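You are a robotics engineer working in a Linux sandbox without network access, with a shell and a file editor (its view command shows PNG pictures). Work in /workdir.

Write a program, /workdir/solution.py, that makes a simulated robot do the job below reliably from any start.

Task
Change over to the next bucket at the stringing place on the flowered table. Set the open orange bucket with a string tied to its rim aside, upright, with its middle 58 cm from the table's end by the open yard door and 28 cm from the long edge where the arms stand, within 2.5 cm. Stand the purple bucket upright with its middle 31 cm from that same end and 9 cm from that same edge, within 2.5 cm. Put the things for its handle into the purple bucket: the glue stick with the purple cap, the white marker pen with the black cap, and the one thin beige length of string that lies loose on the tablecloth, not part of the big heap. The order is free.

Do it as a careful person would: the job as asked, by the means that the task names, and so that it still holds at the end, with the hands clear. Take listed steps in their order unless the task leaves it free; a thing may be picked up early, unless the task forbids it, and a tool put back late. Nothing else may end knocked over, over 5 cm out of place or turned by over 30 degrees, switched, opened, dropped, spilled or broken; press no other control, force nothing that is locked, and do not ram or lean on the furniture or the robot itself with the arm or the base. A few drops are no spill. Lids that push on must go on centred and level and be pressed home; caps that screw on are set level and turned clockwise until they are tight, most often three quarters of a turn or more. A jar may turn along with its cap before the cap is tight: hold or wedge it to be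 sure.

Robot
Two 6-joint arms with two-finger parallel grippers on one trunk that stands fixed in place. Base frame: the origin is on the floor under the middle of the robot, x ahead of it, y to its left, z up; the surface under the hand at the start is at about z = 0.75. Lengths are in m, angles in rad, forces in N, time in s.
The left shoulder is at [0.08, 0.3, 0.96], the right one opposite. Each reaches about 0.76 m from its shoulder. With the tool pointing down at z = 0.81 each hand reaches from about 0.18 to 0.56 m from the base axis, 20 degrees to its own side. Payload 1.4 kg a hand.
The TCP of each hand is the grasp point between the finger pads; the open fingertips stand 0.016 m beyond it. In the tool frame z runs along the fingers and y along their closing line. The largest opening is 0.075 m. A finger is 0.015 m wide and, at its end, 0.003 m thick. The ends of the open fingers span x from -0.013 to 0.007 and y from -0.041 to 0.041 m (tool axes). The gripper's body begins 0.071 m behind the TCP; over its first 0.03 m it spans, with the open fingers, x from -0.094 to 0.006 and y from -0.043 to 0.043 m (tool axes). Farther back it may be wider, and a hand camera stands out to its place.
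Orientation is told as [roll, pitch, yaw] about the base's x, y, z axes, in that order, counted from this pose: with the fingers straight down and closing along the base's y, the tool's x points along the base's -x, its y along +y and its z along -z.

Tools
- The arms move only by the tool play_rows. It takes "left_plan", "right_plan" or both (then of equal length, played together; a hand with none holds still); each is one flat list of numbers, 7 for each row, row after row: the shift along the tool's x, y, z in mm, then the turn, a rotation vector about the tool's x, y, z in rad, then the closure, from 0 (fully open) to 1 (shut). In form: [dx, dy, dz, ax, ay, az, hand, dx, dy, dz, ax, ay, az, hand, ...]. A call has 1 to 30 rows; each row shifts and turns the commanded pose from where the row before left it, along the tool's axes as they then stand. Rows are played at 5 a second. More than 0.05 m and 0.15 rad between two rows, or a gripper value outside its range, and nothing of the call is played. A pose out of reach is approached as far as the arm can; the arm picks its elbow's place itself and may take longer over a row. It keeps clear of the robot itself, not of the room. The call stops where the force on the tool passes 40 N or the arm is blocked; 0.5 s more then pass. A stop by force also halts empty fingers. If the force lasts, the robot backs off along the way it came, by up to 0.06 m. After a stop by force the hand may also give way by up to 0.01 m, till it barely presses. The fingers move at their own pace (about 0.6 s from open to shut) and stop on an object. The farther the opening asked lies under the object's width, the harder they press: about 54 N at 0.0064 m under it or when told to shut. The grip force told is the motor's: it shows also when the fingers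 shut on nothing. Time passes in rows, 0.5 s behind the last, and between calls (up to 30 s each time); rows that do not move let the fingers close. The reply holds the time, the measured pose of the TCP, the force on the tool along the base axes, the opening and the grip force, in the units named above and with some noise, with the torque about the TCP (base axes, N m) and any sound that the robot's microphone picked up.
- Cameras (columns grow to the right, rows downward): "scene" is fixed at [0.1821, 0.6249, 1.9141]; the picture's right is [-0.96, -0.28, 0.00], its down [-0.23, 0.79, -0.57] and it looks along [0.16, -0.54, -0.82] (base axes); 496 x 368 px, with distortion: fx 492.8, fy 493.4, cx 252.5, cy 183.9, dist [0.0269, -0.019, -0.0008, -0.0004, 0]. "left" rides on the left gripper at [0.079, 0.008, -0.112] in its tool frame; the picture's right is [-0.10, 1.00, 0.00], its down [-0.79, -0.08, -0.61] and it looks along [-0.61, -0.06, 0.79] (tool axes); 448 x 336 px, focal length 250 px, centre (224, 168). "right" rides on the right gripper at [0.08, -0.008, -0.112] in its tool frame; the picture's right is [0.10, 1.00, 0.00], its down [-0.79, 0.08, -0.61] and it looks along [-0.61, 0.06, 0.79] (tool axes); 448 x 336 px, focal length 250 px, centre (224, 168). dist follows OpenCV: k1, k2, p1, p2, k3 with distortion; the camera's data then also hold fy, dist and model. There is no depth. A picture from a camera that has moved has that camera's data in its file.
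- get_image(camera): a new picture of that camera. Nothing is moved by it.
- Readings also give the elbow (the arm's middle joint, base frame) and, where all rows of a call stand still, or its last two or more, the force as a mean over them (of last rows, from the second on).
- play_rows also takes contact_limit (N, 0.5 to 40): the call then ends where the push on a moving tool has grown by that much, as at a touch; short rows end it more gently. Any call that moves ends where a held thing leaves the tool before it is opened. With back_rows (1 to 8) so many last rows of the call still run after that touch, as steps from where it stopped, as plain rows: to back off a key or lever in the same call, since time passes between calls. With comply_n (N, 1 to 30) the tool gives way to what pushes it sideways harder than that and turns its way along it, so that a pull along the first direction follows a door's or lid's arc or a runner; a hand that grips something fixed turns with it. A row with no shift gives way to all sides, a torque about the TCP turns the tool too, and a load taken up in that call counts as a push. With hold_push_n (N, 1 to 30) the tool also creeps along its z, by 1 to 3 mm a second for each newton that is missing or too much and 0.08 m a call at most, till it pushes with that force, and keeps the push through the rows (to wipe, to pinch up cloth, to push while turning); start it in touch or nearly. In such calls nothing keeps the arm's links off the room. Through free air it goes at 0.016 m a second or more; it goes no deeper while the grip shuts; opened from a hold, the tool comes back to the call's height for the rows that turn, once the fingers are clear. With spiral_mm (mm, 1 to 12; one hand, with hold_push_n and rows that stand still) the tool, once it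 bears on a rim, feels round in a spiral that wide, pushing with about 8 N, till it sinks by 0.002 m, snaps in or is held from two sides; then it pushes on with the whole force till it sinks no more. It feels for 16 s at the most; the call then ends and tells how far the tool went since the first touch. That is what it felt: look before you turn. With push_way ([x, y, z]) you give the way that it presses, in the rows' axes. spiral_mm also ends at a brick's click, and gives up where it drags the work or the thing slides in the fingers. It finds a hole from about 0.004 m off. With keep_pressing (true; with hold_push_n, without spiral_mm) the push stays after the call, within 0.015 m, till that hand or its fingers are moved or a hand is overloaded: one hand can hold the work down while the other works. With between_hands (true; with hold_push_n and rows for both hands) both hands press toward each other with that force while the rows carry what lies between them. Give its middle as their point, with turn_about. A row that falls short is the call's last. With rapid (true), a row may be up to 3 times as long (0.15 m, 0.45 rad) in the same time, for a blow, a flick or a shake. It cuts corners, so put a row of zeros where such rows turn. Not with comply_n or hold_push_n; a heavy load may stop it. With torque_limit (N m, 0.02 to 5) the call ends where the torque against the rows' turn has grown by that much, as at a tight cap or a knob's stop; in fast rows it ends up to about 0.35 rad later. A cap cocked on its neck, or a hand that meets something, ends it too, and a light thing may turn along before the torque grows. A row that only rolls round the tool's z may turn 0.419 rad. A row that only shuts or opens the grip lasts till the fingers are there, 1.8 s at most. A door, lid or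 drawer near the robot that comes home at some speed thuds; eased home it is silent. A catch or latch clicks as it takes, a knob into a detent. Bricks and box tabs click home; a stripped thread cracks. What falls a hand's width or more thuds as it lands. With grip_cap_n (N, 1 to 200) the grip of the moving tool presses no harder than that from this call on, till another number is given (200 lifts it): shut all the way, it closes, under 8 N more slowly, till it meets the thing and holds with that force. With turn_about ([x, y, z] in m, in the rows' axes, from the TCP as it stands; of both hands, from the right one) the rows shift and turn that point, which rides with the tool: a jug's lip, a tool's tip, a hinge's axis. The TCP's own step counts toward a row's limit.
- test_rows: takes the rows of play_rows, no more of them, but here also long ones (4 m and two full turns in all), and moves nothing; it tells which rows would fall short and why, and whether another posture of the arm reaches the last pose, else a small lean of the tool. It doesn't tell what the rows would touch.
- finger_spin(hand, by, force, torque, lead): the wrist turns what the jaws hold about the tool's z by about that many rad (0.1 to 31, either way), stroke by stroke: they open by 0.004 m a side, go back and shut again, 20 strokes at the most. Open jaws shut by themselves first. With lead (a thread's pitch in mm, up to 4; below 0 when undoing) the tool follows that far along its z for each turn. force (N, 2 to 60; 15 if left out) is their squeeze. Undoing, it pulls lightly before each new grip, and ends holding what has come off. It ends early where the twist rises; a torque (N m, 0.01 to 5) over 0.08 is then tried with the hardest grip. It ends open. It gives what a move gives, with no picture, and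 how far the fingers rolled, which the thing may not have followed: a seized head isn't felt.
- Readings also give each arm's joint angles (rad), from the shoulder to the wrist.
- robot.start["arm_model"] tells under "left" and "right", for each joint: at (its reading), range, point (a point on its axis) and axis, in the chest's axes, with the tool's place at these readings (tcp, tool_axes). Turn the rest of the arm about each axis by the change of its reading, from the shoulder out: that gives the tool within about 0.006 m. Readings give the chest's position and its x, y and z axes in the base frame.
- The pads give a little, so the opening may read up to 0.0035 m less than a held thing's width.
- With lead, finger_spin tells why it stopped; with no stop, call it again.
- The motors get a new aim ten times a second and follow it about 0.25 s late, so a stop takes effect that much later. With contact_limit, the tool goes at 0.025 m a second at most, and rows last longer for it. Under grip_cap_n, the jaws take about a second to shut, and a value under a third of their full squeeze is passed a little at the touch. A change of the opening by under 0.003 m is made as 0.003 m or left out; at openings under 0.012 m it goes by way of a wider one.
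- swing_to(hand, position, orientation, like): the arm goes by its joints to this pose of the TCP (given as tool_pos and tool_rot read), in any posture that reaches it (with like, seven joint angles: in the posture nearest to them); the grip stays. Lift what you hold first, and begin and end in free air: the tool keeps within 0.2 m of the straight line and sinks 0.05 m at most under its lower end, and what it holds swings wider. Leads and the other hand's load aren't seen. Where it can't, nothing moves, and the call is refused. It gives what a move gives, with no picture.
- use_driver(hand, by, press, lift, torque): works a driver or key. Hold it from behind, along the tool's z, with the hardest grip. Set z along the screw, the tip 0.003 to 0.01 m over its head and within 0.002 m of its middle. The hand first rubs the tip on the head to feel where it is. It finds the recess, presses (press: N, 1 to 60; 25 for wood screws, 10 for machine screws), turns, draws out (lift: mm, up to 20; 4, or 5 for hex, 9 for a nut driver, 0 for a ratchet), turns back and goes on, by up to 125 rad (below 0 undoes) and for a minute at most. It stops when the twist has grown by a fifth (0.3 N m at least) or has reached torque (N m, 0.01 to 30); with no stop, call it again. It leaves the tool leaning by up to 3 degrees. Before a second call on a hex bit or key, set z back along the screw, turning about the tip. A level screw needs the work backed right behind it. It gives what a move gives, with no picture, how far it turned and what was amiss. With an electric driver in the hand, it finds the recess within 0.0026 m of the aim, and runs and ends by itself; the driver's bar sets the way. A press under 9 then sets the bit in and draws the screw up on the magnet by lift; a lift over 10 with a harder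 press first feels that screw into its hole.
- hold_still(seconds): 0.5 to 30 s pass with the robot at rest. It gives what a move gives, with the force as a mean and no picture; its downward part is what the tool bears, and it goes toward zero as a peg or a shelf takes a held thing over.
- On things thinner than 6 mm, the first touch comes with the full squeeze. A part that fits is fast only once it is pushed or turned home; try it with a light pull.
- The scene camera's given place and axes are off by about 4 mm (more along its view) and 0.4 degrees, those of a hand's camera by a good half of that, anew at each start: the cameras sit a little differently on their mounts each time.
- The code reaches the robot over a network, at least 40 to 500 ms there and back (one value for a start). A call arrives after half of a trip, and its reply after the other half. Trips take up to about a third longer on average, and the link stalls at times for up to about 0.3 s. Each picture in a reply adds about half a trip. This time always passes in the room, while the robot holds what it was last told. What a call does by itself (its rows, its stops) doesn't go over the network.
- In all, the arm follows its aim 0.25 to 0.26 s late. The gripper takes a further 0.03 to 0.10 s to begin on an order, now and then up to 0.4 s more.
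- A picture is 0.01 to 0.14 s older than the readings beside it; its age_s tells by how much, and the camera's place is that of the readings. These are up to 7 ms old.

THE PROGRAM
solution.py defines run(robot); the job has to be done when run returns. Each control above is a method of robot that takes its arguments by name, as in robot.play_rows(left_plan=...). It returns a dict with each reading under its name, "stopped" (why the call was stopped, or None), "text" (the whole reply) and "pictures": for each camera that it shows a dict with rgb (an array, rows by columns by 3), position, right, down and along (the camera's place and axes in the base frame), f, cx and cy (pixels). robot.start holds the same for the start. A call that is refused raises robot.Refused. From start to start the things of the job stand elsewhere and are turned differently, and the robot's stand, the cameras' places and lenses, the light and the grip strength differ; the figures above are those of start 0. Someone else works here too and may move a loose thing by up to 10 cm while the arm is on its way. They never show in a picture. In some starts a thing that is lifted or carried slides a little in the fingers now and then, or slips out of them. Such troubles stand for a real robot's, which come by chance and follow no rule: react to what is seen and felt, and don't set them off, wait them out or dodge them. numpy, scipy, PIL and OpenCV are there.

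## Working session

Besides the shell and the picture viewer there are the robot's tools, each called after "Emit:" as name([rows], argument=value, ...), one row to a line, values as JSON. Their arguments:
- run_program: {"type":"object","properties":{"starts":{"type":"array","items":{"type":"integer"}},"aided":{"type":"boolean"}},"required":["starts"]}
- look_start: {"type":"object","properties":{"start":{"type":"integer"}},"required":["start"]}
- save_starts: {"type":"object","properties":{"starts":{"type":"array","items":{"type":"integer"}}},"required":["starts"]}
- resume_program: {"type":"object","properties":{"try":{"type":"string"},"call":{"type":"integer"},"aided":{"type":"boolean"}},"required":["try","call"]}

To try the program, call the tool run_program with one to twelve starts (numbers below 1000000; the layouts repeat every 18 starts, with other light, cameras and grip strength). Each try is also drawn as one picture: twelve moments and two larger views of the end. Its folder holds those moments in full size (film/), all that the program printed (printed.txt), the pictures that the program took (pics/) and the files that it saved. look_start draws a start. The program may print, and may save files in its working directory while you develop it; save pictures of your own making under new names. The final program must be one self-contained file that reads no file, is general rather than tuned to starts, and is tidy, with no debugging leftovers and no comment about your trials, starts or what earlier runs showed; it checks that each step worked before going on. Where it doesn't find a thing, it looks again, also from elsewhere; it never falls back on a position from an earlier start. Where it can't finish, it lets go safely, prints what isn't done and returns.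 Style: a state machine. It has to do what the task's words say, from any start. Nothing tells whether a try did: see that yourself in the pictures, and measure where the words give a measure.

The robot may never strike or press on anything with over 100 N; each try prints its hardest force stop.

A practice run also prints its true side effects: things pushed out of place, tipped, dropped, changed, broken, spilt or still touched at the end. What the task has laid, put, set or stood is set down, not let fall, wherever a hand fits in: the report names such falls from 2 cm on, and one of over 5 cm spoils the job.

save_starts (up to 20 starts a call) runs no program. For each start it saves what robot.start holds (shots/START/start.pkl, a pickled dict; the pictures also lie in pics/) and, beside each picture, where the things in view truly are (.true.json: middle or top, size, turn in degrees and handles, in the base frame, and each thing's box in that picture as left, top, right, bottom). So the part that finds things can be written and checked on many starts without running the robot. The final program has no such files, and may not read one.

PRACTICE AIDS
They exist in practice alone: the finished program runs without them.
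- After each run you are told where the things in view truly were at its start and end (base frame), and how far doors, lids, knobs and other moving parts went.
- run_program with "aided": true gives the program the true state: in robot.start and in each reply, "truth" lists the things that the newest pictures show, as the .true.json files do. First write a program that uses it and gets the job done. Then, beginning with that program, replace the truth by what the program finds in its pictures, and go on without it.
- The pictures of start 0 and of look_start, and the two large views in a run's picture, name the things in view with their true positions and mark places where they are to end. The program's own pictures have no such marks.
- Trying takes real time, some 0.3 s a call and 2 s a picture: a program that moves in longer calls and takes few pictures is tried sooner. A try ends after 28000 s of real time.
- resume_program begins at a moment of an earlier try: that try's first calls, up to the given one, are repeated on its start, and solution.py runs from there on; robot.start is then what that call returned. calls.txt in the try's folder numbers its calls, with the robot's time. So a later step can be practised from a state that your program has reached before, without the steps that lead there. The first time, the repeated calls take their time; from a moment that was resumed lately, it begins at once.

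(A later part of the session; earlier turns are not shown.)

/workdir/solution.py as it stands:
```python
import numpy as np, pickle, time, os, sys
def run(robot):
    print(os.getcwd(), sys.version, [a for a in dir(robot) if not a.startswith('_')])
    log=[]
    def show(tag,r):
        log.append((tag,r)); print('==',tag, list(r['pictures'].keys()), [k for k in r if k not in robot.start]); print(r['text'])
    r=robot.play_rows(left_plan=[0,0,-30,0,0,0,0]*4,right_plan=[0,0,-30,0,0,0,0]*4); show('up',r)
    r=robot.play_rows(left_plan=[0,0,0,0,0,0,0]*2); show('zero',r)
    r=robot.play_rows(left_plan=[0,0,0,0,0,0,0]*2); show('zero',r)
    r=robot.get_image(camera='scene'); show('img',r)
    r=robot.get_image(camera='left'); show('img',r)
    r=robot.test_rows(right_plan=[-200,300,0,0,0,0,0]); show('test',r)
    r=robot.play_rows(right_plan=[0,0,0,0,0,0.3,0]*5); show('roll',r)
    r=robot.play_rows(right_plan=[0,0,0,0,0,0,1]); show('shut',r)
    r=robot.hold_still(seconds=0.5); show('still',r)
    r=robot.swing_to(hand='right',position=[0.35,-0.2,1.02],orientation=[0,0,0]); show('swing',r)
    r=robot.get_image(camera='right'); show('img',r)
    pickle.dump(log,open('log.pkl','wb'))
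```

```bash
cd /workdir; ls -R runs/003_start7 | head -50; cat runs/003_start7/calls.txt | cut -c1-200; grep -v -E "chest|elbow|moment|finger" runs/003_start7/printed.txt | head -120
```

```text
runs/003_start7:
calls.txt
film
film.png
log.pkl
pics
printed.txt
solution.py

runs/003_start7/film:
00_0s.png
01_0s.png
02_3s.png
03_3s.png
04_3s.png
05_3s.png
06_9s.png
07_9s.png
08_9s.png
09_9s.png
10_9s.png
11_9s.png

runs/003_start7/pics:
000_left.json
000_left.png
000_right.json
000_right.png
000_scene.json
000_scene.png
004_scene.json
004_scene.png
005_left.json
005_left.png
012_right.json
012_right.png
1 1.4 s play_rows
2 2.5 s play_rows
3 3.4 s play_rows
4 3.5 s get_image
5 3.6 s get_image
6 3.7 s test_rows
7 5.2 s play_rows
8 6.4 s play_rows
9 7.5 s hold_still
10 8.6 s swing_to
11 8.7 s get_image
/workdir/runs/003_start7 3.13.15 (main, Aug  5 2026, 12:25:43) [GCC 15.3.0] ['Refused', 'start']
== up [] ["left joints allow a turn about the tool's z of", "right joints allow a turn about the tool's z of"]
clock: 1.4
left_tool_pos: [0.3956, 0.298, 1.0054]
left_tool_rot: [0.005, 0.0, -0.014]
left_force: [-5.8, 1.0, -3.1]
left_joint angles: [0.009, 0.435, 0.0, 1.19, 1.515, 1.576, -0.005]
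right_tool_pos: [0.3972, -0.3027, 1.0045]
right_tool_rot: [-0.009, 0.0, 0.0]
right_force: [-6.3, 0.3, -3.4]
right_joint angles: [-0.003, 0.443, 0.0, 1.183, 1.515, 1.58, -0.003]
left joints allow a turn about the tool's z of: [2.094, -2.094]
right joints allow a turn about the tool's z of: [2.094, -2.094]
== zero [] ['left_mean force', 'right_mean force', "left joints allow a turn about the tool's z of"]
clock: 2.5
left_tool_pos: [0.3957, 0.2983, 1.0055]
left_tool_rot: [0.005, -0.002, -0.014]
left_force: [-3.3, 0.6, -2.8]
left_mean force: [-3.67, 0.05, -2.41]
left_joint angles: [0.009, 0.435, 0.0, 1.19, 1.515, 1.576, -0.005]
right_tool_pos: [0.3974, -0.3026, 1.0046]
right_tool_rot: [-0.009, -0.001, 0.0]
right_force: [-1.8, 0.0, -0.5]
right_mean force: [-0.58, -0.76, -0.19]
right_joint angles: [-0.003, 0.443, 0.0, 1.183, 1.513, 1.58, -0.003]
left joints allow a turn about the tool's z of: [2.094, -2.094]
== zero [] ['left_mean force', 'right_mean force', "left joints allow a turn about the tool's z of"]
clock: 3.4
left_tool_pos: [0.3958, 0.2983, 1.0056]
left_tool_rot: [0.005, -0.002, -0.014]
left_force: [-2.9, -0.1, -2.6]
left_mean force: [-3.24, 0.29, -2.38]
left_joint angles: [0.009, 0.435, 0.0, 1.19, 1.515, 1.576, -0.005]
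right_tool_pos: [0.3974, -0.3026, 1.0047]
right_tool_rot: [-0.009, -0.001, 0.0]
right_force: [-1.2, -0.1, -0.5]
right_mean force: [-1.24, -0.45, -0.67]
right_joint angles: [-0.002, 0.443, 0.0, 1.183, 1.513, 1.58, -0.003]
left joints allow a turn about the tool's z of: [2.094, -2.094]
== img ['scene'] ['taken']
taken
== img ['left'] ['taken']
taken
== test [] ['right hand would fall short']
right hand would fall short: row 1 (row 1: joint 4 at its end (1 is at the shoulder); short by 0.338 m and 0.0 rad; no clear posture reaches the last pose from here)
== roll [] ["right joints allow a turn about the tool's z of"]
clock: 5.2
left_tool_pos: [0.3958, 0.2982, 1.0056]
left_tool_rot: [0.005, -0.002, -0.014]
left_force: [-2.8, 0.6, -1.8]
left_joint angles: [0.009, 0.435, 0.0, 1.19, 1.515, 1.576, -0.005]
right_tool_pos: [0.3983, -0.3014, 1.0025]
right_tool_rot: [-0.005, -0.005, -1.494]
right_force: [7.5, -0.4, 3.0]
right_joint angles: [-0.127, 0.29, 0.0, 1.401, 1.454, 1.578, 1.367]
right joints allow a turn about the tool's z of: [0.524, -3.665]
== shut [] ['left_mean force', 'right_mean force', "right joints allow a turn about the tool's z of"]
clock: 6.4
left_tool_pos: [0.3959, 0.2983, 1.0057]
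left_tool_rot: [0.005, -0.002, -0.014]
left_force: [-3.0, -0.6, -2.8]
left_mean force: [-3.08, 0.44, -2.2]
left_joint angles: [0.009, 0.435, 0.0, 1.19, 1.515, 1.576, -0.005]
right_tool_pos: [0.3977, -0.3016, 1.0022]
right_tool_rot: [-0.005, -0.007, -1.496]
right_force: [1.7, 0.9, 0.9]
right_mean force: [3.48, 0.18, 0.97]
right_joint angles: [-0.129, 0.286, 0.0, 1.408, 1.45, 1.578, 1.367]
right joints allow a turn about the tool's z of: [0.524, -3.665]
== still [] ['left_mean force', 'right_mean force']
clock: 7.5
left_tool_pos: [0.3959, 0.2983, 1.0057]
left_tool_rot: [0.005, -0.002, -0.014]
left_force: [-3.5, 0.0, -1.0]
left_mean force: [-3.29, 0.03, -2.16]
left_joint angles: [0.009, 0.435, 0.0, 1.19, 1.515, 1.576, -0.005]
right_tool_pos: [0.3977, -0.3016, 1.0022]
right_tool_rot: [-0.005, -0.007, -1.496]
right_force: [2.2, 0.1, 0.3]
right_mean force: [2.61, 0.23, 0.27]
right_joint angles: [-0.129, 0.286, 0.0, 1.408, 1.45, 1.578, 1.367]
== swing [] []
clock: 8.6
left_tool_pos: [0.3959, 0.2985, 1.0057]
left_tool_rot: [0.005, -0.002, -0.014]
left_force: [-1.5, 1.1, -1.8]
left_joint angles: [0.009, 0.435, 0.0, 1.19, 1.515, 1.576, -0.005]
right_tool_pos: [0.3497, -0.2004, 1.0208]
right_tool_rot: [0.0, -0.012, -0.007]
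right_force: [-3.8, -1.8, -1.3]
right_joint angles: [0.29, 0.3, 0.0, 1.314, 1.517, 1.574, 0.298]
== img ['right'] ['taken']
taken
```

View /workdir/runs/003_start7/film.png

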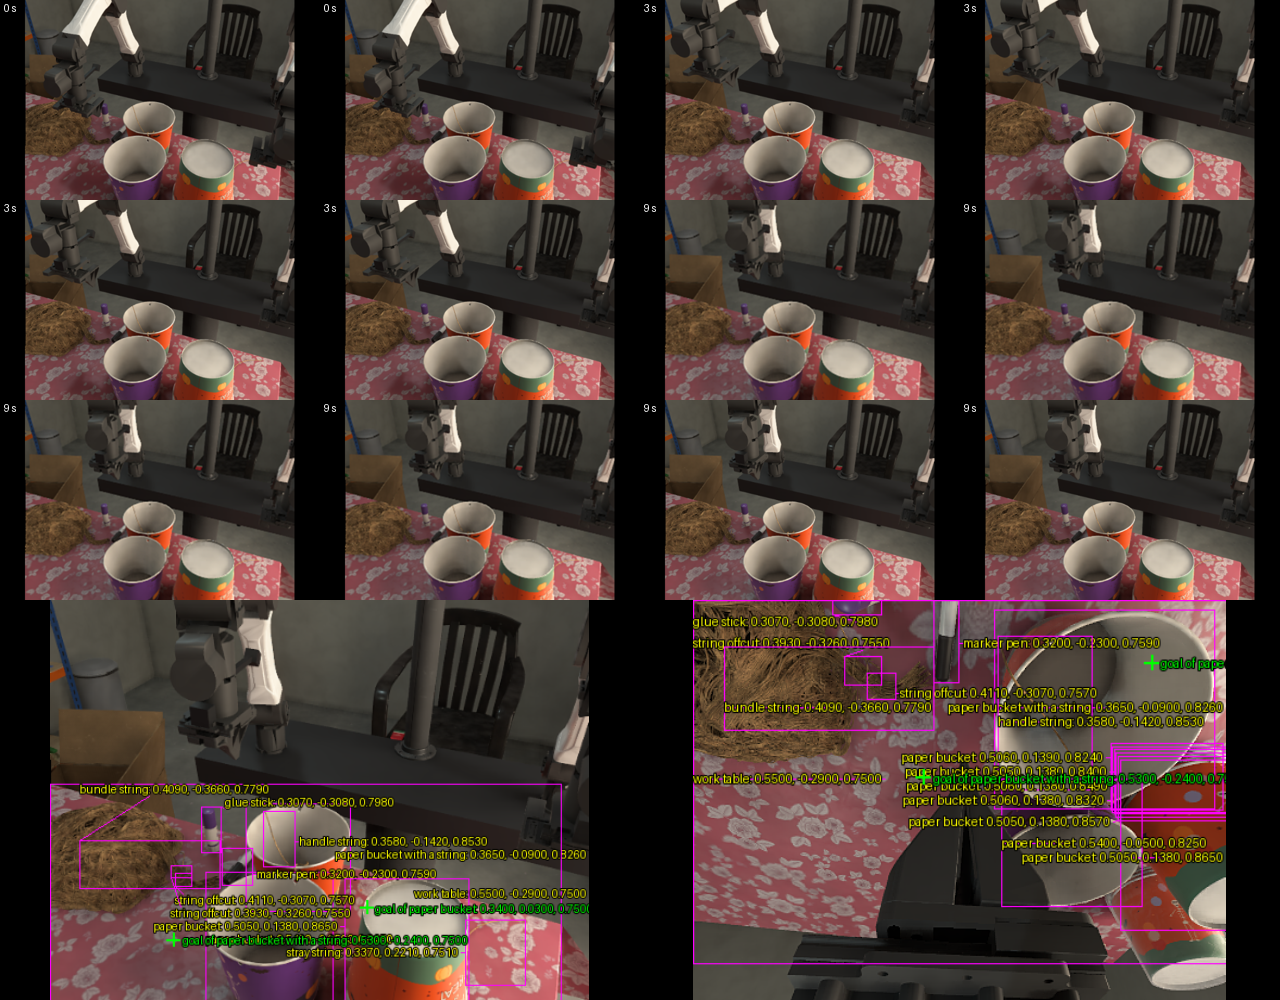

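```bash
mkdir -p /workdir/dev; cd /workdir; cat > dev/base0.py <<'E'
import numpy as np, pickle, cv2
from scipy.spatial.transform import Rotation
DOWN = np.diag([-1.0, 1.0, -1.0])
def rot(v): return Rotation.from_rotvec(np.asarray(v,float)).as_matrix()
def rotvec(R): return Rotation.from_matrix(R).as_rotvec()
def from_rpy(a): return Rotation.from_euler('xyz', a).as_matrix() @ DOWN
def to_rpy(R): return Rotation.from_matrix(R @ DOWN).as_euler('xyz')
def att(yaw, pitch=0, roll=0):
    """yaw about z, outward pitch (fingers point ahead)"""
    return from_rpy([np.radians(roll), -np.radians(pitch), np.radians(yaw)])
class Bot:
    def __init__(s, robot):
        s.r=robot; s.last=robot.start; s.grip={'left':0,'right':0}; s.log=[]; s.truth=robot.start.get('truth')
    def note(s,r):
        if 'left_tool_pos' in r: s.last=r
        return r
    def pose(s,h): return np.array(s.last[h+'_tool_pos']), from_rpy(s.last[h+'_tool_rot'])
    def move(s,h,p,R=None,step=0.03,astep=0.12,grip=None,**kw):
        p0,R0=s.pose(h); R=R0 if R is None else R; p=np.array(p,float)
        if grip is not None: s.grip[h]=grip
        w=rotvec(R0.T@R); n=int(max(1,np.ceil(np.linalg.norm(p-p0)/step),np.ceil(np.linalg.norm(w)/astep)))
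        rows=[]
        for i in range(n):
            Ri=R0@rot(w*i/n); rows.append(list(Ri.T@(p-p0)/n*1000)+list(w/n)+[s.grip[h]])
        for k in range(0,n,30):
            r=s.note(s.r.play_rows(**{h+'_plan':[float(x) for row in rows[k:k+30] for x in row]},**kw))
            if r['stopped']: print('STOP',r['stopped']); break
        q,Q=s.pose(h)
        print(h,'to',np.round(p,3),'err',np.round((q-p)*1000,1),np.round(np.degrees(rotvec(Q@R.T)),1),'F',r[h+'_force'],'q',r[h+'_joint angles'],'gap',r[h+'_finger_gap'])
        return r
    def hand(s,h,g,n=1,**kw):
        s.grip[h]=g
        r=s.note(s.r.play_rows(**{h+'_plan':[0,0,0,0,0,0,g]*n},**kw)); print(h,'grip',g,r[h+'_finger_gap'],r[h+'_finger_force'],r[h+'_force'],r['stopped']); return r
    def pic(s,c,tag=''):
        r=s.r.get_image(camera=c); s.truth=r.get('truth'); p=r['pictures'][c]
        s.log.append(dict(cam=c,tag=tag,pic=p,state={k:v for k,v in s.last.items() if k not in('pictures','text','truth')},truth=s.truth)); return p
    def save(s): pickle.dump(dict(start=s.r.start,log=s.log),open('log.pkl','wb'))
    def thing(s,name):
        return [t for t in s.truth if t['name']==name]
E
cat > dev/exp1.py <<'E'
def run(robot):
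    b=Bot(robot)
    pb=b.thing('paper bucket')[0]['centre']; ex,ey=pb[0]-0.29,pb[1]+0.39
    print('corner',ex,ey)
    def T(u,v,z): return np.array([ex+u,ey-v,z])
    for h in ('left','right'):
        p,R=b.pose(h); b.move(h,p+[0,0,0.11],att(0,10))
    for p,R in [(T(.07,.62,.99),att(0,0)),(T(.07,.62,.92),att(0,15)),(T(.1,.62,.92),att(60,0)),(T(.1,.66,.92),att(-60,0)),(T(.25,.62,.93),att(10,20)),(T(.30,.62,.85),att(0,15)),(T(.30,.62,.97),att(0,35)),(T(.2,.62,.97),att(90,0,20)),(T(.1,.5,.98),att(30,10))]:
        b.move('right',p,R); b.pic('right')
    b.move('right',[0.3,-0.45,1.0],att(-30,10))
    for p,R in [(T(.07,.12,.99),att(0,0)),(T(.07,.1,.92),att(0,15)),(T(.06,.1,.85),att(0,15)),(T(.06,.1,.80),att(20,15)),(T(.06,.1,.92),att(50,0)),(T(.06,.1,.99),att(0,0)),(T(.1,.25,.99),att(-40,0))]:
        b.move('left',p,R); b.pic('left')
    b.hand('left',0.5); b.pic('left'); b.hand('left',1); b.pic('left')
    b.move('left',[0.25,0.5,1.0],att(50,10))
    b.pic('scene')
    b.save()
E
cat dev/base0.py dev/exp1.py > solution.py
```

```text
(no output)
```

Emit:
run_program(starts=[4,7,10,17], aided=true)

```text
start 4: the program ran to its end; ended at 44 s after 41 calls; force stops 0; side effects: none; picture: runs/004_start4/film.png
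truly, at the start (base frame, m): paper bucket with a string middle [0.415, 0.01, 0.826], turned -66.0 degrees; work table top [0.6, -0.19, 0.75], turned -90.0 degrees; paper bucket middle [0.59, 0.05, 0.825], turned -90.0 degrees; glue stick middle [0.379, -0.171, 0.798], turned -123.0 degrees; marker pen middle [0.37, -0.13, 0.759], turned 0.0 degrees; stray string middle [0.387, 0.321, 0.751]; bundle string middle [0.445, -0.285, 0.78]; bundle string middle [0.441, -0.282, 0.778]; bundle string middle [0.447, -0.283, 0.78]; bundle string middle [0.443, -0.277, 0.779]; bundle string middle [0.447, -0.285, 0.779]; bundle string middle [0.448, -0.276, 0.78]; bundle string middle [0.451, -0.277, 0.779]; bundle string middle [0.451, -0.273, 0.78]; bundle string middle [0.449, -0.276, 0.777]; string offcut middle [0.376, -0.313, 0.766]
truly, at the end (base frame, m): paper bucket with a string middle [0.415, 0.01, 0.826], turned -66.0 degrees; work table top [0.6, -0.19, 0.75], turned -90.0 degrees; paper bucket middle [0.59, 0.05, 0.825], turned -90.0 degrees; glue stick middle [0.379, -0.171, 0.798], turned -123.0 degrees; marker pen middle [0.37, -0.13, 0.759], turned 0.0 degrees; stray string middle [0.387, 0.321, 0.751]; string offcut middle [0.362, -0.403, 0.782]; long loose string middle [0.452, -0.414, 0.803]; string heap middle [0.454, -0.412, 0.773]; string offcut middle [0.376, -0.313, 0.766]; bundle string middle [0.445, -0.285, 0.78]; bundle string middle [0.441, -0.282, 0.778]; bundle string middle [0.447, -0.285, 0.779]; bundle string middle [0.447, -0.283, 0.78]; bundle string middle [0.443, -0.277, 0.779]; bundle string middle [0.448, -0.276, 0.78]
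[3.9, 1.1, 1.6] q [0.368, 0.201, 0.0, 1.831, 0.874, 1.651, 0.356] gap 0.0751
right to [ 0.4  -0.18  0.92] err [-1.5 -1.1  1.8] [-0.3 -0.9 -0.7] F [-5.3, -2.9, -1.6] q [0.415, 0.473, 0.0, 1.468, 1.189, 1.581, -0.62] gap 0.0751
right to [ 0.4  -0.22  0.92] err [ 1.8  1.7 -3.8] [-0.4  1.1  1. ] F [3.9, 1.0, 0.3] q [0.122, 0.403, 0.0, 1.592, 1.164, 1.574, 1.152] gap 0.0751
right to [ 0.55 -0.18  0.93] err [-3.1 -4.5  7.7] [ 0.2 -0.6 -1.1] F [-11.1, -3.4, -3.5] q [0.234, 0.785, 0.0, 0.901, 1.096, 1.597, 0.073] gap 0.0751
right to [ 0.6  -0.18  0.85] err [-18.    2.5  19.5] [ 0.3 -1.   3.9] F [6.2, 1.5, -1.5] q [0.23, 1.218, 0.0, 0.347, 1.3, 1.611, 0.157] gap 0.0751
right to [ 0.6  -0.18  0.97] err [ 1.2 -3.5 -5.3] [-0.2  0.4 -0.3] F [-4.5, -1.3, -3.2] q [0.239, 0.787, 0.0, 0.855, 0.909, 1.71, 0.201] gap 0.0751
right to [ 0.5  -0.18  0.97] err [71.8 -0.9  7.3] [  9.1 -32.4 -67.3] F [1.8, 0.6, -0.2] q [0.225, 1.031, 0.0, 0.286, 1.412, 1.51, -0.199] gap 0.0751
right to [ 0.4  -0.06  0.98] err [ -1.3  -3.  -12.2] [-0.6  1.6  0.5] F [-2.0, 0.0, -4.1] q [0.606, 0.614, 0.0, 1.052, 1.328, 1.576, 0.073] gap 0.0751
right to [ 0.3  -0.45  1.  ] err [-0.4  2.5  2.3] [ 0.5 -1.5 -0.5] F [-0.1, 1.0, -2.0] q [-0.564, 0.028, 0.0, 1.693, 1.229, 1.545, -0.026] gap 0.0751
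left to [0.37 0.32 0.99] err [-1.3 -2.3  3.8] [-0.1 -0.7  0.2] F [-6.5, -0.6, -2.9] q [-0.051, 0.305, 0.0, 1.417, 1.408, 1.569, -0.047] gap 0.0751
left to [0.37 0.34 0.92] err [ 1.9  1.8 -1.4] [0.2 1.  0. ] F [4.5, -0.2, 2.6] q [-0.131, 0.129, 0.0, 1.92, 0.85, 1.543, -0.126] gap 0.0751
left to [0.36 0.34 0.85] err [2.6 0.5 4.1] [ 0.3 -0.9  0.1] F [0.8, 0.6, 0.8] q [-0.133, 0.161, 0.0, 2.162, 0.543, 1.539, -0.127] gap 0.0751
left to [0.36 0.34 0.8 ] err [ 0.1 -1.9 -0.1] [-0.7 -0.1 -0.9] F [-0.5, -0.8, 2.1] q [-0.133, 0.291, 0.0, 2.257, 0.337, 1.611, 0.197] gap 0.0751
left to [0.36 0.34 0.92] err [-4.5  0.4 -3.9] [0.5 0.5 0. ] F [-6.1, -1.7, -1.5] q [-0.22, 0.26, 0.0, 1.785, 1.101, 1.581, 0.653] gap 0.0751
left to [0.36 0.34 0.99] err [1.  2.3 0.3] [-0.1 -0.4  1. ] F [-2.1, 0.3, -0.9] q [-0.126, 0.286, 0.0, 1.456, 1.393, 1.567, -0.108] gap 0.0751
left to [0.4  0.19 0.99] err [-0.1 -1.9  1.3] [-0.5 -0.1  0.4] F [-8.5, 3.7, -4.0] q [0.356, 0.511, 0.0, 1.133, 1.492, 1.564, -0.337] gap 0.0751
left grip 0.5 0.0381 0.0 [-4.1, 2.2, -2.1] None
left grip 1 0.0 45.7 [0.7, -0.5, 2.3] None
left to [0.25 0.5  1.  ] err [0.2 0.6 0.5] [ 0.4  0.8 -1.3] F [-1.6, -1.9, -1.4] q [-0.805, 0.03, 0.0, 1.698, 1.244, 1.593, 0.042] gap 0.0

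start 7: the program ran to its end; ended at 43 s after 41 calls; force stops 0; side effects: none; picture: runs/004_start7/film.png
truly, at the start (base frame, m): paper bucket with a string middle [0.365, -0.09, 0.826], turned -66.0 degrees; work table top [0.55, -0.29, 0.75], turned -90.0 degrees; paper bucket middle [0.54, -0.05, 0.825], turned -90.0 degrees; glue stick middle [0.307, -0.308, 0.798], turned -134.0 degrees; marker pen middle [0.32, -0.23, 0.759], turned 0.0 degrees; stray string middle [0.337, 0.221, 0.751]; bundle string middle [0.409, -0.366, 0.779]; bundle string middle [0.411, -0.368, 0.779]; bundle string middle [0.414, -0.366, 0.777]; bundle string middle [0.401, -0.373, 0.78]; bundle string middle [0.41, -0.367, 0.777]; bundle string middle [0.409, -0.371, 0.779]; bundle string middle [0.405, -0.374, 0.781]; bundle string middle [0.404, -0.372, 0.779]; bundle string middle [0.398, -0.376, 0.78]; bundle string middle [0.405, -0.371, 0.777]
truly, at the end (base frame, m): paper bucket with a string middle [0.365, -0.09, 0.826], turned -66.0 degrees; work table top [0.55, -0.29, 0.75], turned -90.0 degrees; paper bucket middle [0.54, -0.05, 0.825], turned -90.0 degrees; glue stick middle [0.307, -0.308, 0.798], turned -134.0 degrees; marker pen middle [0.32, -0.23, 0.759], turned 0.0 degrees; stray string middle [0.337, 0.221, 0.751]; string offcut middle [0.312, -0.503, 0.782]; long loose string middle [0.402, -0.514, 0.803]; string offcut middle [0.326, -0.413, 0.766]; bundle string middle [0.395, -0.385, 0.78]; bundle string middle [0.391, -0.382, 0.778]; bundle string middle [0.397, -0.383, 0.78]; bundle string middle [0.397, -0.385, 0.779]; bundle string middle [0.393, -0.377, 0.779]; bundle string middle [0.398, -0.376, 0.78]; bundle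 string middle [0.401, -0.377, 0.779]
-3.5  2.4  2.6] [ 0.5  0.6 -0. ] F [5.3, 0.5, 0.7] q [0.08, -0.098, 0.0, 2.135, 0.853, 1.583, 0.082] gap 0.075
right to [ 0.35 -0.28  0.92] err [-3.  -0.7 -1.5] [ 0.3 -0.5 -0.7] F [-0.1, -0.1, -1.4] q [0.182, 0.182, 0.0, 1.873, 1.079, 1.567, -0.853] gap 0.075
right to [ 0.35 -0.32  0.92] err [ 3.2  0.  -0.4] [-0.4  0.4  1.1] F [6.6, -0.1, 1.1] q [-0.176, 0.216, 0.0, 1.826, 1.105, 1.578, 0.852] gap 0.075
right to [ 0.5  -0.28  0.93] err [-4.6 -4.   3.5] [-0.5 -0.2 -1.4] F [-5.6, -0.3, -0.3] q [0.037, 0.483, 0.0, 1.403, 0.904, 1.538, -0.112] gap 0.075
right to [ 0.55 -0.28  0.85] err [2.6 2.4 2.7] [ 0.5 -0.5  1.1] F [-13.8, -0.9, -0.3] q [0.042, 0.867, 0.0, 1.082, 0.922, 1.569, 0.024] gap 0.075
right to [ 0.55 -0.28  0.97] err [ 2.9  1.4 -6.3] [-0.2  1.2 -0. ] F [0.1, -1.0, -0.1] q [0.051, 0.489, 0.0, 1.344, 0.719, 1.602, 0.04] gap 0.075
right to [ 0.45 -0.28  0.97] err [39.  -1.1  0.9] [  4.6 -18.4 -37.9] F [0.4, 0.1, 0.5] q [0.051, 0.749, 0.0, 0.812, 1.527, 1.388, -0.88] gap 0.075
right to [ 0.35 -0.16  0.98] err [-2.6  0.3 -4.6] [0.3 1.4 0.9] F [4.4, 1.4, 2.3] q [0.45, 0.204, 0.0, 1.602, 1.18, 1.541, -0.086] gap 0.075
right to [ 0.3  -0.45  1.  ] err [-0.9  0.4  0.8] [-0.6 -0.8  0.1] F [0.7, -0.1, 1.2] q [-0.557, 0.031, 0.0, 1.695, 1.223, 1.566, -0.033] gap 0.075
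left to [0.32 0.22 0.99] err [4.8 2.3 2. ] [ 0.  -0.6  0.1] F [6.2, 0.3, 2.4] q [0.248, 0.166, 0.0, 1.595, 1.37, 1.573, 0.248] gap 0.075
left to [0.32 0.24 0.92] err [-1.6 -5.4  0.5] [-0.4  0.2  0.3] F [2.3, -0.3, 2.8] q [0.243, -0.066, 0.0, 2.115, 0.841, 1.625, 0.241] gap 0.075
left to [0.31 0.24 0.85] err [0.4 2.1 4.1] [-0.2 -0.8 -0.3] F [1.3, -2.6, 1.0] q [0.227, -0.014, 0.0, 2.353, 0.536, 1.627, 0.216] gap 0.075
left to [0.31 0.24 0.8 ] err [-0.3  2.1 -0.9] [0.1 0.  0. ] F [1.9, 1.0, 0.7] q [0.23, 0.155, 0.0, 2.436, 0.33, 1.714, 0.564] gap 0.075
left to [0.31 0.24 0.92] err [-5.  -1.6 -6.9] [ 0.6  1.1 -0.5] F [1.3, -0.6, -2.5] q [0.108, 0.068, 0.0, 2.025, 1.07, 1.58, 0.972] gap 0.075
left to [0.31 0.24 0.99] err [2.8 1.  3. ] [-0.2 -0.7  1.3] F [-3.6, 1.7, -2.1] q [0.192, 0.105, 0.0, 1.662, 1.363, 1.571, 0.215] gap 0.075
left to [0.35 0.09 0.99] err [-4.1  0.7  2. ] [-0.1 -0.2 -0.4] F [-7.0, 5.6, -4.1] q [0.641, 0.508, 0.0, 1.136, 1.492, 1.571, -0.065] gap 0.075
left grip 0.5 0.0381 0.0 [-4.3, 3.9, -2.5] None
left grip 1 0.0 42.9 [1.6, -0.8, 1.6] None
left to [0.25 0.5  1.  ] err [ 0.8 -2.1  2.1] [ 0.1  0.6 -0.8] F [-0.1, -3.1, -1.0] q [-0.801, 0.024, 0.0, 1.698, 1.251, 1.588, 0.054] gap 0.0

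start 10: the program ran to its end; ended at 49 s after 41 calls; force stops 0; side effects: none; picture: runs/004_start10/film.png
truly, at the start (base frame, m): paper bucket with a string middle [0.315, 0.01, 0.826], turned -66.0 degrees; paper bucket middle [0.49, 0.05, 0.825], turned -90.0 degrees; glue stick middle [0.218, -0.2, 0.798], turned 66.0 degrees; marker pen middle [0.281, -0.129, 0.759], turned 180.0 degrees; stray string middle [0.287, 0.321, 0.751]; string offcut middle [0.401, -0.31, 0.791]; bundle string middle [0.355, -0.274, 0.781]; bundle string middle [0.359, -0.271, 0.779]; bundle string middle [0.361, -0.268, 0.779]; bundle string middle [0.351, -0.277, 0.779]; bundle string middle [0.359, -0.266, 0.779]; bundle string middle [0.351, -0.273, 0.78]; bundle string middle [0.364, -0.266, 0.777]; bundle string middle [0.347, -0.283, 0.78]; bundle string middle [0.353, -0.277, 0.778]; bundle string middle [0.348, -0.276, 0.78]
truly, at the end (base frame, m): paper bucket with a string middle [0.315, 0.01, 0.826], turned -66.0 degrees; paper bucket middle [0.49, 0.05, 0.825], turned -90.0 degrees; glue stick middle [0.218, -0.2, 0.798], turned 66.0 degrees; marker pen middle [0.281, -0.129, 0.759], turned 180.0 degrees; stray string middle [0.287, 0.321, 0.751]; long loose string middle [0.352, -0.414, 0.803]; string offcut middle [0.262, -0.403, 0.782]; string heap middle [0.354, -0.412, 0.773]; string offcut middle [0.276, -0.313, 0.766]; string offcut middle [0.401, -0.31, 0.791]; bundle string middle [0.345, -0.285, 0.78]; bundle string middle [0.347, -0.285, 0.779]; bundle string middle [0.347, -0.283, 0.78]; bundle string middle [0.341, -0.282, 0.778]; bundle string middle [0.343, -0.277, 0.779]; bundle string middle [0.348, -0.276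, 0.78]
0.1  2. ] [ 0.3  0.7 -0.2] F [5.7, 0.7, 0.9] q [0.517, -0.157, 0.0, 2.187, 0.892, 1.689, 0.51] gap 0.075
right to [ 0.3  -0.18  0.92] err [-1.2 -1.5 -0.4] [-0.2 -0.7 -0.7] F [-4.0, -3.4, -1.4] q [0.545, 0.145, 0.0, 1.911, 1.077, 1.58, -0.49] gap 0.075
right to [ 0.3  -0.22  0.92] err [ 1.2  1.4 -1.6] [-0.1  0.2  0.9] F [4.4, 0.3, 0.4] q [0.166, 0.019, 0.0, 2.054, 1.073, 1.573, 1.196] gap 0.075
right to [ 0.45 -0.18  0.93] err [-2.4 -3.9  2.7] [ 0.1 -0.1 -1. ] F [0.0, -0.7, 0.4] q [0.297, 0.361, 0.0, 1.581, 0.852, 1.618, 0.131] gap 0.075
right to [ 0.5  -0.18  0.85] err [0.7 5.6 2.6] [ 0.3 -0.4  1.2] F [1.4, 1.4, 1.5] q [0.276, 0.714, 0.0, 1.349, 0.817, 1.634, 0.25] gap 0.075
right to [ 0.5  -0.18  0.97] err [ 1.9 -2.3 -7.7] [ 0.   1.1 -0.5] F [6.5, 1.1, 1.4] q [0.297, 0.356, 0.0, 1.534, 0.681, 1.74, 0.257] gap 0.075
right to [ 0.4  -0.18  0.97] err [25.8 -1.1  1.6] [  3.  -12.8 -25.2] F [-3.8, -1.3, -1.3] q [0.325, 0.623, 0.0, 1.031, 1.524, 1.4, -0.827] gap 0.075
right to [ 0.3  -0.06  0.98] err [-1.  -0.5 -4. ] [-0.1  1.   0.8] F [5.0, 3.7, 2.1] q [0.771, 0.272, 0.0, 1.515, 1.197, 1.6, 0.234] gap 0.075
right to [ 0.3  -0.45  1.  ] err [-3.7  1.2  0.7] [-0.1 -0.4 -0.5] F [-3.7, 3.3, -3.7] q [-0.562, 0.03, 0.0, 1.696, 1.234, 1.562, -0.03] gap 0.075
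left to [0.27 0.32 0.99] err [1.7 0.4 3.7] [ 0.4 -1.5  0.6] F [-2.7, -0.4, 0.2] q [-0.079, -0.084, 0.0, 1.847, 1.351, 1.576, -0.068] gap 0.075
left to [0.27 0.34 0.92] err [-1.2 -1.2 -1.6] [-0.1  1.2 -0.1] F [5.3, 0.1, 2.8] q [-0.183, -0.262, 0.0, 2.283, 0.885, 1.525, -0.18] gap 0.075
left to [0.26 0.34 0.85] err [1.6 0.7 2.9] [ 0.  -0.5  0.1] F [-0.6, 0.1, 3.2] q [-0.201, -0.216, 0.0, 2.531, 0.562, 1.518, -0.192] gap 0.075
left to [0.26 0.34 0.8 ] err [-0.1 -0.9 -0.6] [-0.2 -0.4 -0.7] F [3.6, 2.7, 1.2] q [-0.197, -0.051, 0.0, 2.66, 0.267, 1.602, 0.136] gap 0.075
left to [0.26 0.34 0.92] err [-4.6  0.  -3.4] [0.3 0.5 0.1] F [-3.9, -1.7, -1.4] q [-0.312, -0.101, 0.0, 2.176, 1.073, 1.578, 0.562] gap 0.075
left to [0.26 0.34 0.99] err [1.6 1.5 0.1] [-0.2  0.2  1. ] F [-2.9, 0.5, -3.6] q [-0.171, -0.082, 0.0, 1.866, 1.363, 1.567, -0.154] gap 0.075
left to [0.3  0.19 0.99] err [-1.2  0.3  1.4] [-0.3 -0.1 -0.1] F [1.4, 1.0, -0.6] q [0.468, 0.122, 0.0, 1.651, 1.363, 1.569, -0.23] gap 0.075
left grip 0.5 0.0379 0.0 [-0.5, 0.8, -0.2] None
left grip 1 0.0 42.2 [-1.0, 1.3, -0.7] None
left to [0.25 0.5  1.  ] err [ 0.8 -4.4  0.1] [ 0.2  0.5 -1. ] F [-5.3, -6.0, -4.6] q [-0.796, 0.017, 0.0, 1.712, 1.243, 1.59, 0.058] gap 0.0

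start 17: the program ran to its end; ended at 43 s after 41 calls; force stops 0; side effects: none; picture: runs/004_start17/film.png
truly, at the start (base frame, m): paper bucket with a string middle [0.415, -0.04, 0.826], turned -66.0 degrees; work table top [0.6, -0.24, 0.75], turned -90.0 degrees; paper bucket middle [0.59, 0.0, 0.825], turned -90.0 degrees; glue stick middle [0.368, -0.291, 0.798], turned 14.0 degrees; marker pen middle [0.37, -0.18, 0.759], turned 0.0 degrees; stray string middle [0.387, 0.271, 0.751]; bundle string middle [0.443, -0.327, 0.779]; bundle string middle [0.448, -0.326, 0.78]; bundle string middle [0.451, -0.323, 0.78]; bundle string middle [0.441, -0.332, 0.778]; bundle string middle [0.445, -0.335, 0.78]; bundle string middle [0.447, -0.333, 0.78]; bundle string middle [0.451, -0.327, 0.779]; bundle string middle [0.455, -0.324, 0.781]; bundle string middle [0.449, -0.326, 0.777]; bundle string middle [0.447, -0.335, 0.779]
truly, at the end (base frame, m): paper bucket with a string middle [0.415, -0.04, 0.826], turned -66.0 degrees; work table top [0.6, -0.24, 0.75], turned -90.0 degrees; paper bucket middle [0.59, 0.0, 0.825], turned -90.0 degrees; glue stick middle [0.368, -0.291, 0.798], turned 14.0 degrees; marker pen middle [0.37, -0.18, 0.759], turned 0.0 degrees; stray string middle [0.387, 0.271, 0.751]; string offcut middle [0.362, -0.453, 0.782]; long loose string middle [0.452, -0.464, 0.803]; string offcut middle [0.376, -0.363, 0.766]; string heap middle [0.454, -0.462, 0.773]; bundle string middle [0.445, -0.335, 0.78]; bundle string middle [0.441, -0.332, 0.778]; bundle string middle [0.447, -0.333, 0.78]; bundle string middle [0.447, -0.335, 0.779]; bundle string middle [0.443, -0.327, 0.779]; bundle string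 middle [0.448, -0.326, 0.78]
[0.1 0.7 0. ] F [6.4, 0.2, 1.2] q [0.22, 0.147, 0.0, 1.909, 0.843, 1.623, 0.213] gap 0.0751
right to [ 0.4  -0.23  0.92] err [-5.2 -0.5  2.9] [ 0.2 -0.4 -0.7] F [-5.1, -2.1, -1.6] q [0.293, 0.398, 0.0, 1.573, 1.164, 1.573, -0.742] gap 0.0751
right to [ 0.4  -0.27  0.92] err [ 1.9  2.4 -4.6] [-0.1  1.   1.1] F [4.8, 0.7, 0.9] q [-0.012, 0.393, 0.0, 1.611, 1.155, 1.574, 1.014] gap 0.0751
right to [ 0.55 -0.23  0.93] err [-1.2 -3.7  7.6] [-0.1 -1.  -1.5] F [-5.5, -1.0, -1.4] q [0.136, 0.735, 0.0, 0.99, 1.052, 1.571, -0.014] gap 0.0751
right to [ 0.6  -0.23  0.85] err [-7.9  2.8 15. ] [ 0.2 -0.8  2.7] F [-4.9, -0.9, 1.7] q [0.134, 1.251, 0.0, 0.295, 1.319, 1.592, 0.086] gap 0.0751
right to [ 0.6  -0.23  0.97] err [ -5.6  -5.  -23.3] [-0.5  2.6 -0.5] F [6.1, 1.3, -1.2] q [0.138, 0.731, 0.0, 1.014, 0.838, 1.655, 0.119] gap 0.0751
right to [ 0.5  -0.23  0.97] err [62.5  1.3  8.2] [  8.2 -29.5 -58.6] F [-5.0, -1.2, 0.7] q [0.134, 1.023, 0.0, 0.284, 1.501, 1.438, -0.433] gap 0.0751
right to [ 0.4  -0.11  0.98] err [ 4.  -0.9 -7.8] [0.3 1.2 0.6] F [8.3, 3.6, 3.2] q [0.497, 0.503, 0.0, 1.208, 1.272, 1.55, -0.033] gap 0.0751
right to [ 0.3  -0.45  1.  ] err [-7.2 -0.3  6.5] [-0.6 -0.3 -0.8] F [-4.5, 4.4, -4.0] q [-0.569, 0.021, 0.0, 1.684, 1.253, 1.571, -0.03] gap 0.0751
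left to [0.37 0.27 0.99] err [-1.8  1.5  5.9] [-0.1 -1.  -0. ] F [-4.7, 0.8, -2.3] q [0.082, 0.3, 0.0, 1.412, 1.412, 1.571, 0.08] gap 0.0751
left to [0.37 0.29 0.92] err [-2.3 -2.9 -2.3] [-0.1  0.6  0. ] F [3.4, -1.4, 2.1] q [0.04, 0.099, 0.0, 1.957, 0.834, 1.578, 0.04] gap 0.0751
left to [0.36 0.29 0.85] err [0.7 0.2 2.3] [-0.1 -0.5  0.2] F [-0.2, 0.1, 2.5] q [0.031, 0.152, 0.0, 2.18, 0.539, 1.58, 0.035] gap 0.0751
left to [0.36 0.29 0.8 ] err [ 1.4  0.9 -0.1] [-0.1 -0.2 -0.3] F [-1.4, -1.0, 2.2] q [0.03, 0.29, 0.0, 2.258, 0.347, 1.663, 0.363] gap 0.0751
left to [0.36 0.29 0.92] err [-3.4  1.3 -3.3] [ 0.7  1.1 -0.3] F [-3.7, -0.2, -2.1] q [-0.07, 0.25, 0.0, 1.799, 1.112, 1.585, 0.799] gap 0.0751
left to [0.36 0.29 0.99] err [3.7 1.6 2.4] [-0.2 -0.9  0.9] F [-5.2, 1.1, -2.5] q [0.021, 0.279, 0.0, 1.454, 1.393, 1.567, 0.037] gap 0.0751
left to [0.4  0.14 0.99] err [-4.  -2.4 -0.7] [-0.4 -0.3  0.1] F [-7.2, 3.5, -3.6] q [0.475, 0.59, 0.0, 1.019, 1.524, 1.567, -0.222] gap 0.0751
left grip 0.5 0.0381 0.1 [-4.7, 2.7, -2.8] None
left grip 1 0.0 40.2 [-2.8, 2.0, -1.7] None
left to [0.25 0.5  1.  ] err [1.1 0.2 1.1] [ 0.2  0.8 -0.5] F [-0.4, 1.4, 0.2] q [-0.805, 0.033, 0.0, 1.691, 1.25, 1.593, 0.058] gap 0.0
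```

```bash
cd /workdir; cat > tmp/sheet.py <<'E'
import sys,glob,cv2,numpy as np,os
d=sys.argv[1]; a=int(sys.argv[2]) if len(sys.argv)>2 else 0; n=int(sys.argv[3]) if len(sys.argv)>3 else 20
pat=sys.argv[4] if len(sys.argv)>4 else '*'
fs=[f for f in sorted(glob.glob(d+f'/pics/*{pat}.png')) if not os.path.basename(f).startswith('000')][a:a+n]
ims=[]
W,H=(384,288)
for f in fs:
    im=cv2.resize(cv2.imread(f),(W,H),interpolation=cv2.INTER_AREA); cv2.putText(im,os.path.basename(f)[:-4],(3,14),0,0.5,(0,255,255),1); ims.append(im)
c=5 if len(ims)>12 else 4
while len(ims)%c: ims.append(np.zeros_like(ims[0]))
cv2.imwrite('tmp/sheet.png',np.vstack([np.hstack(ims[k:k+c]) for k in range(0,len(ims),c)]))
E
python3 tmp/sheet.py runs/004_start7
```

```text
(no output)
```

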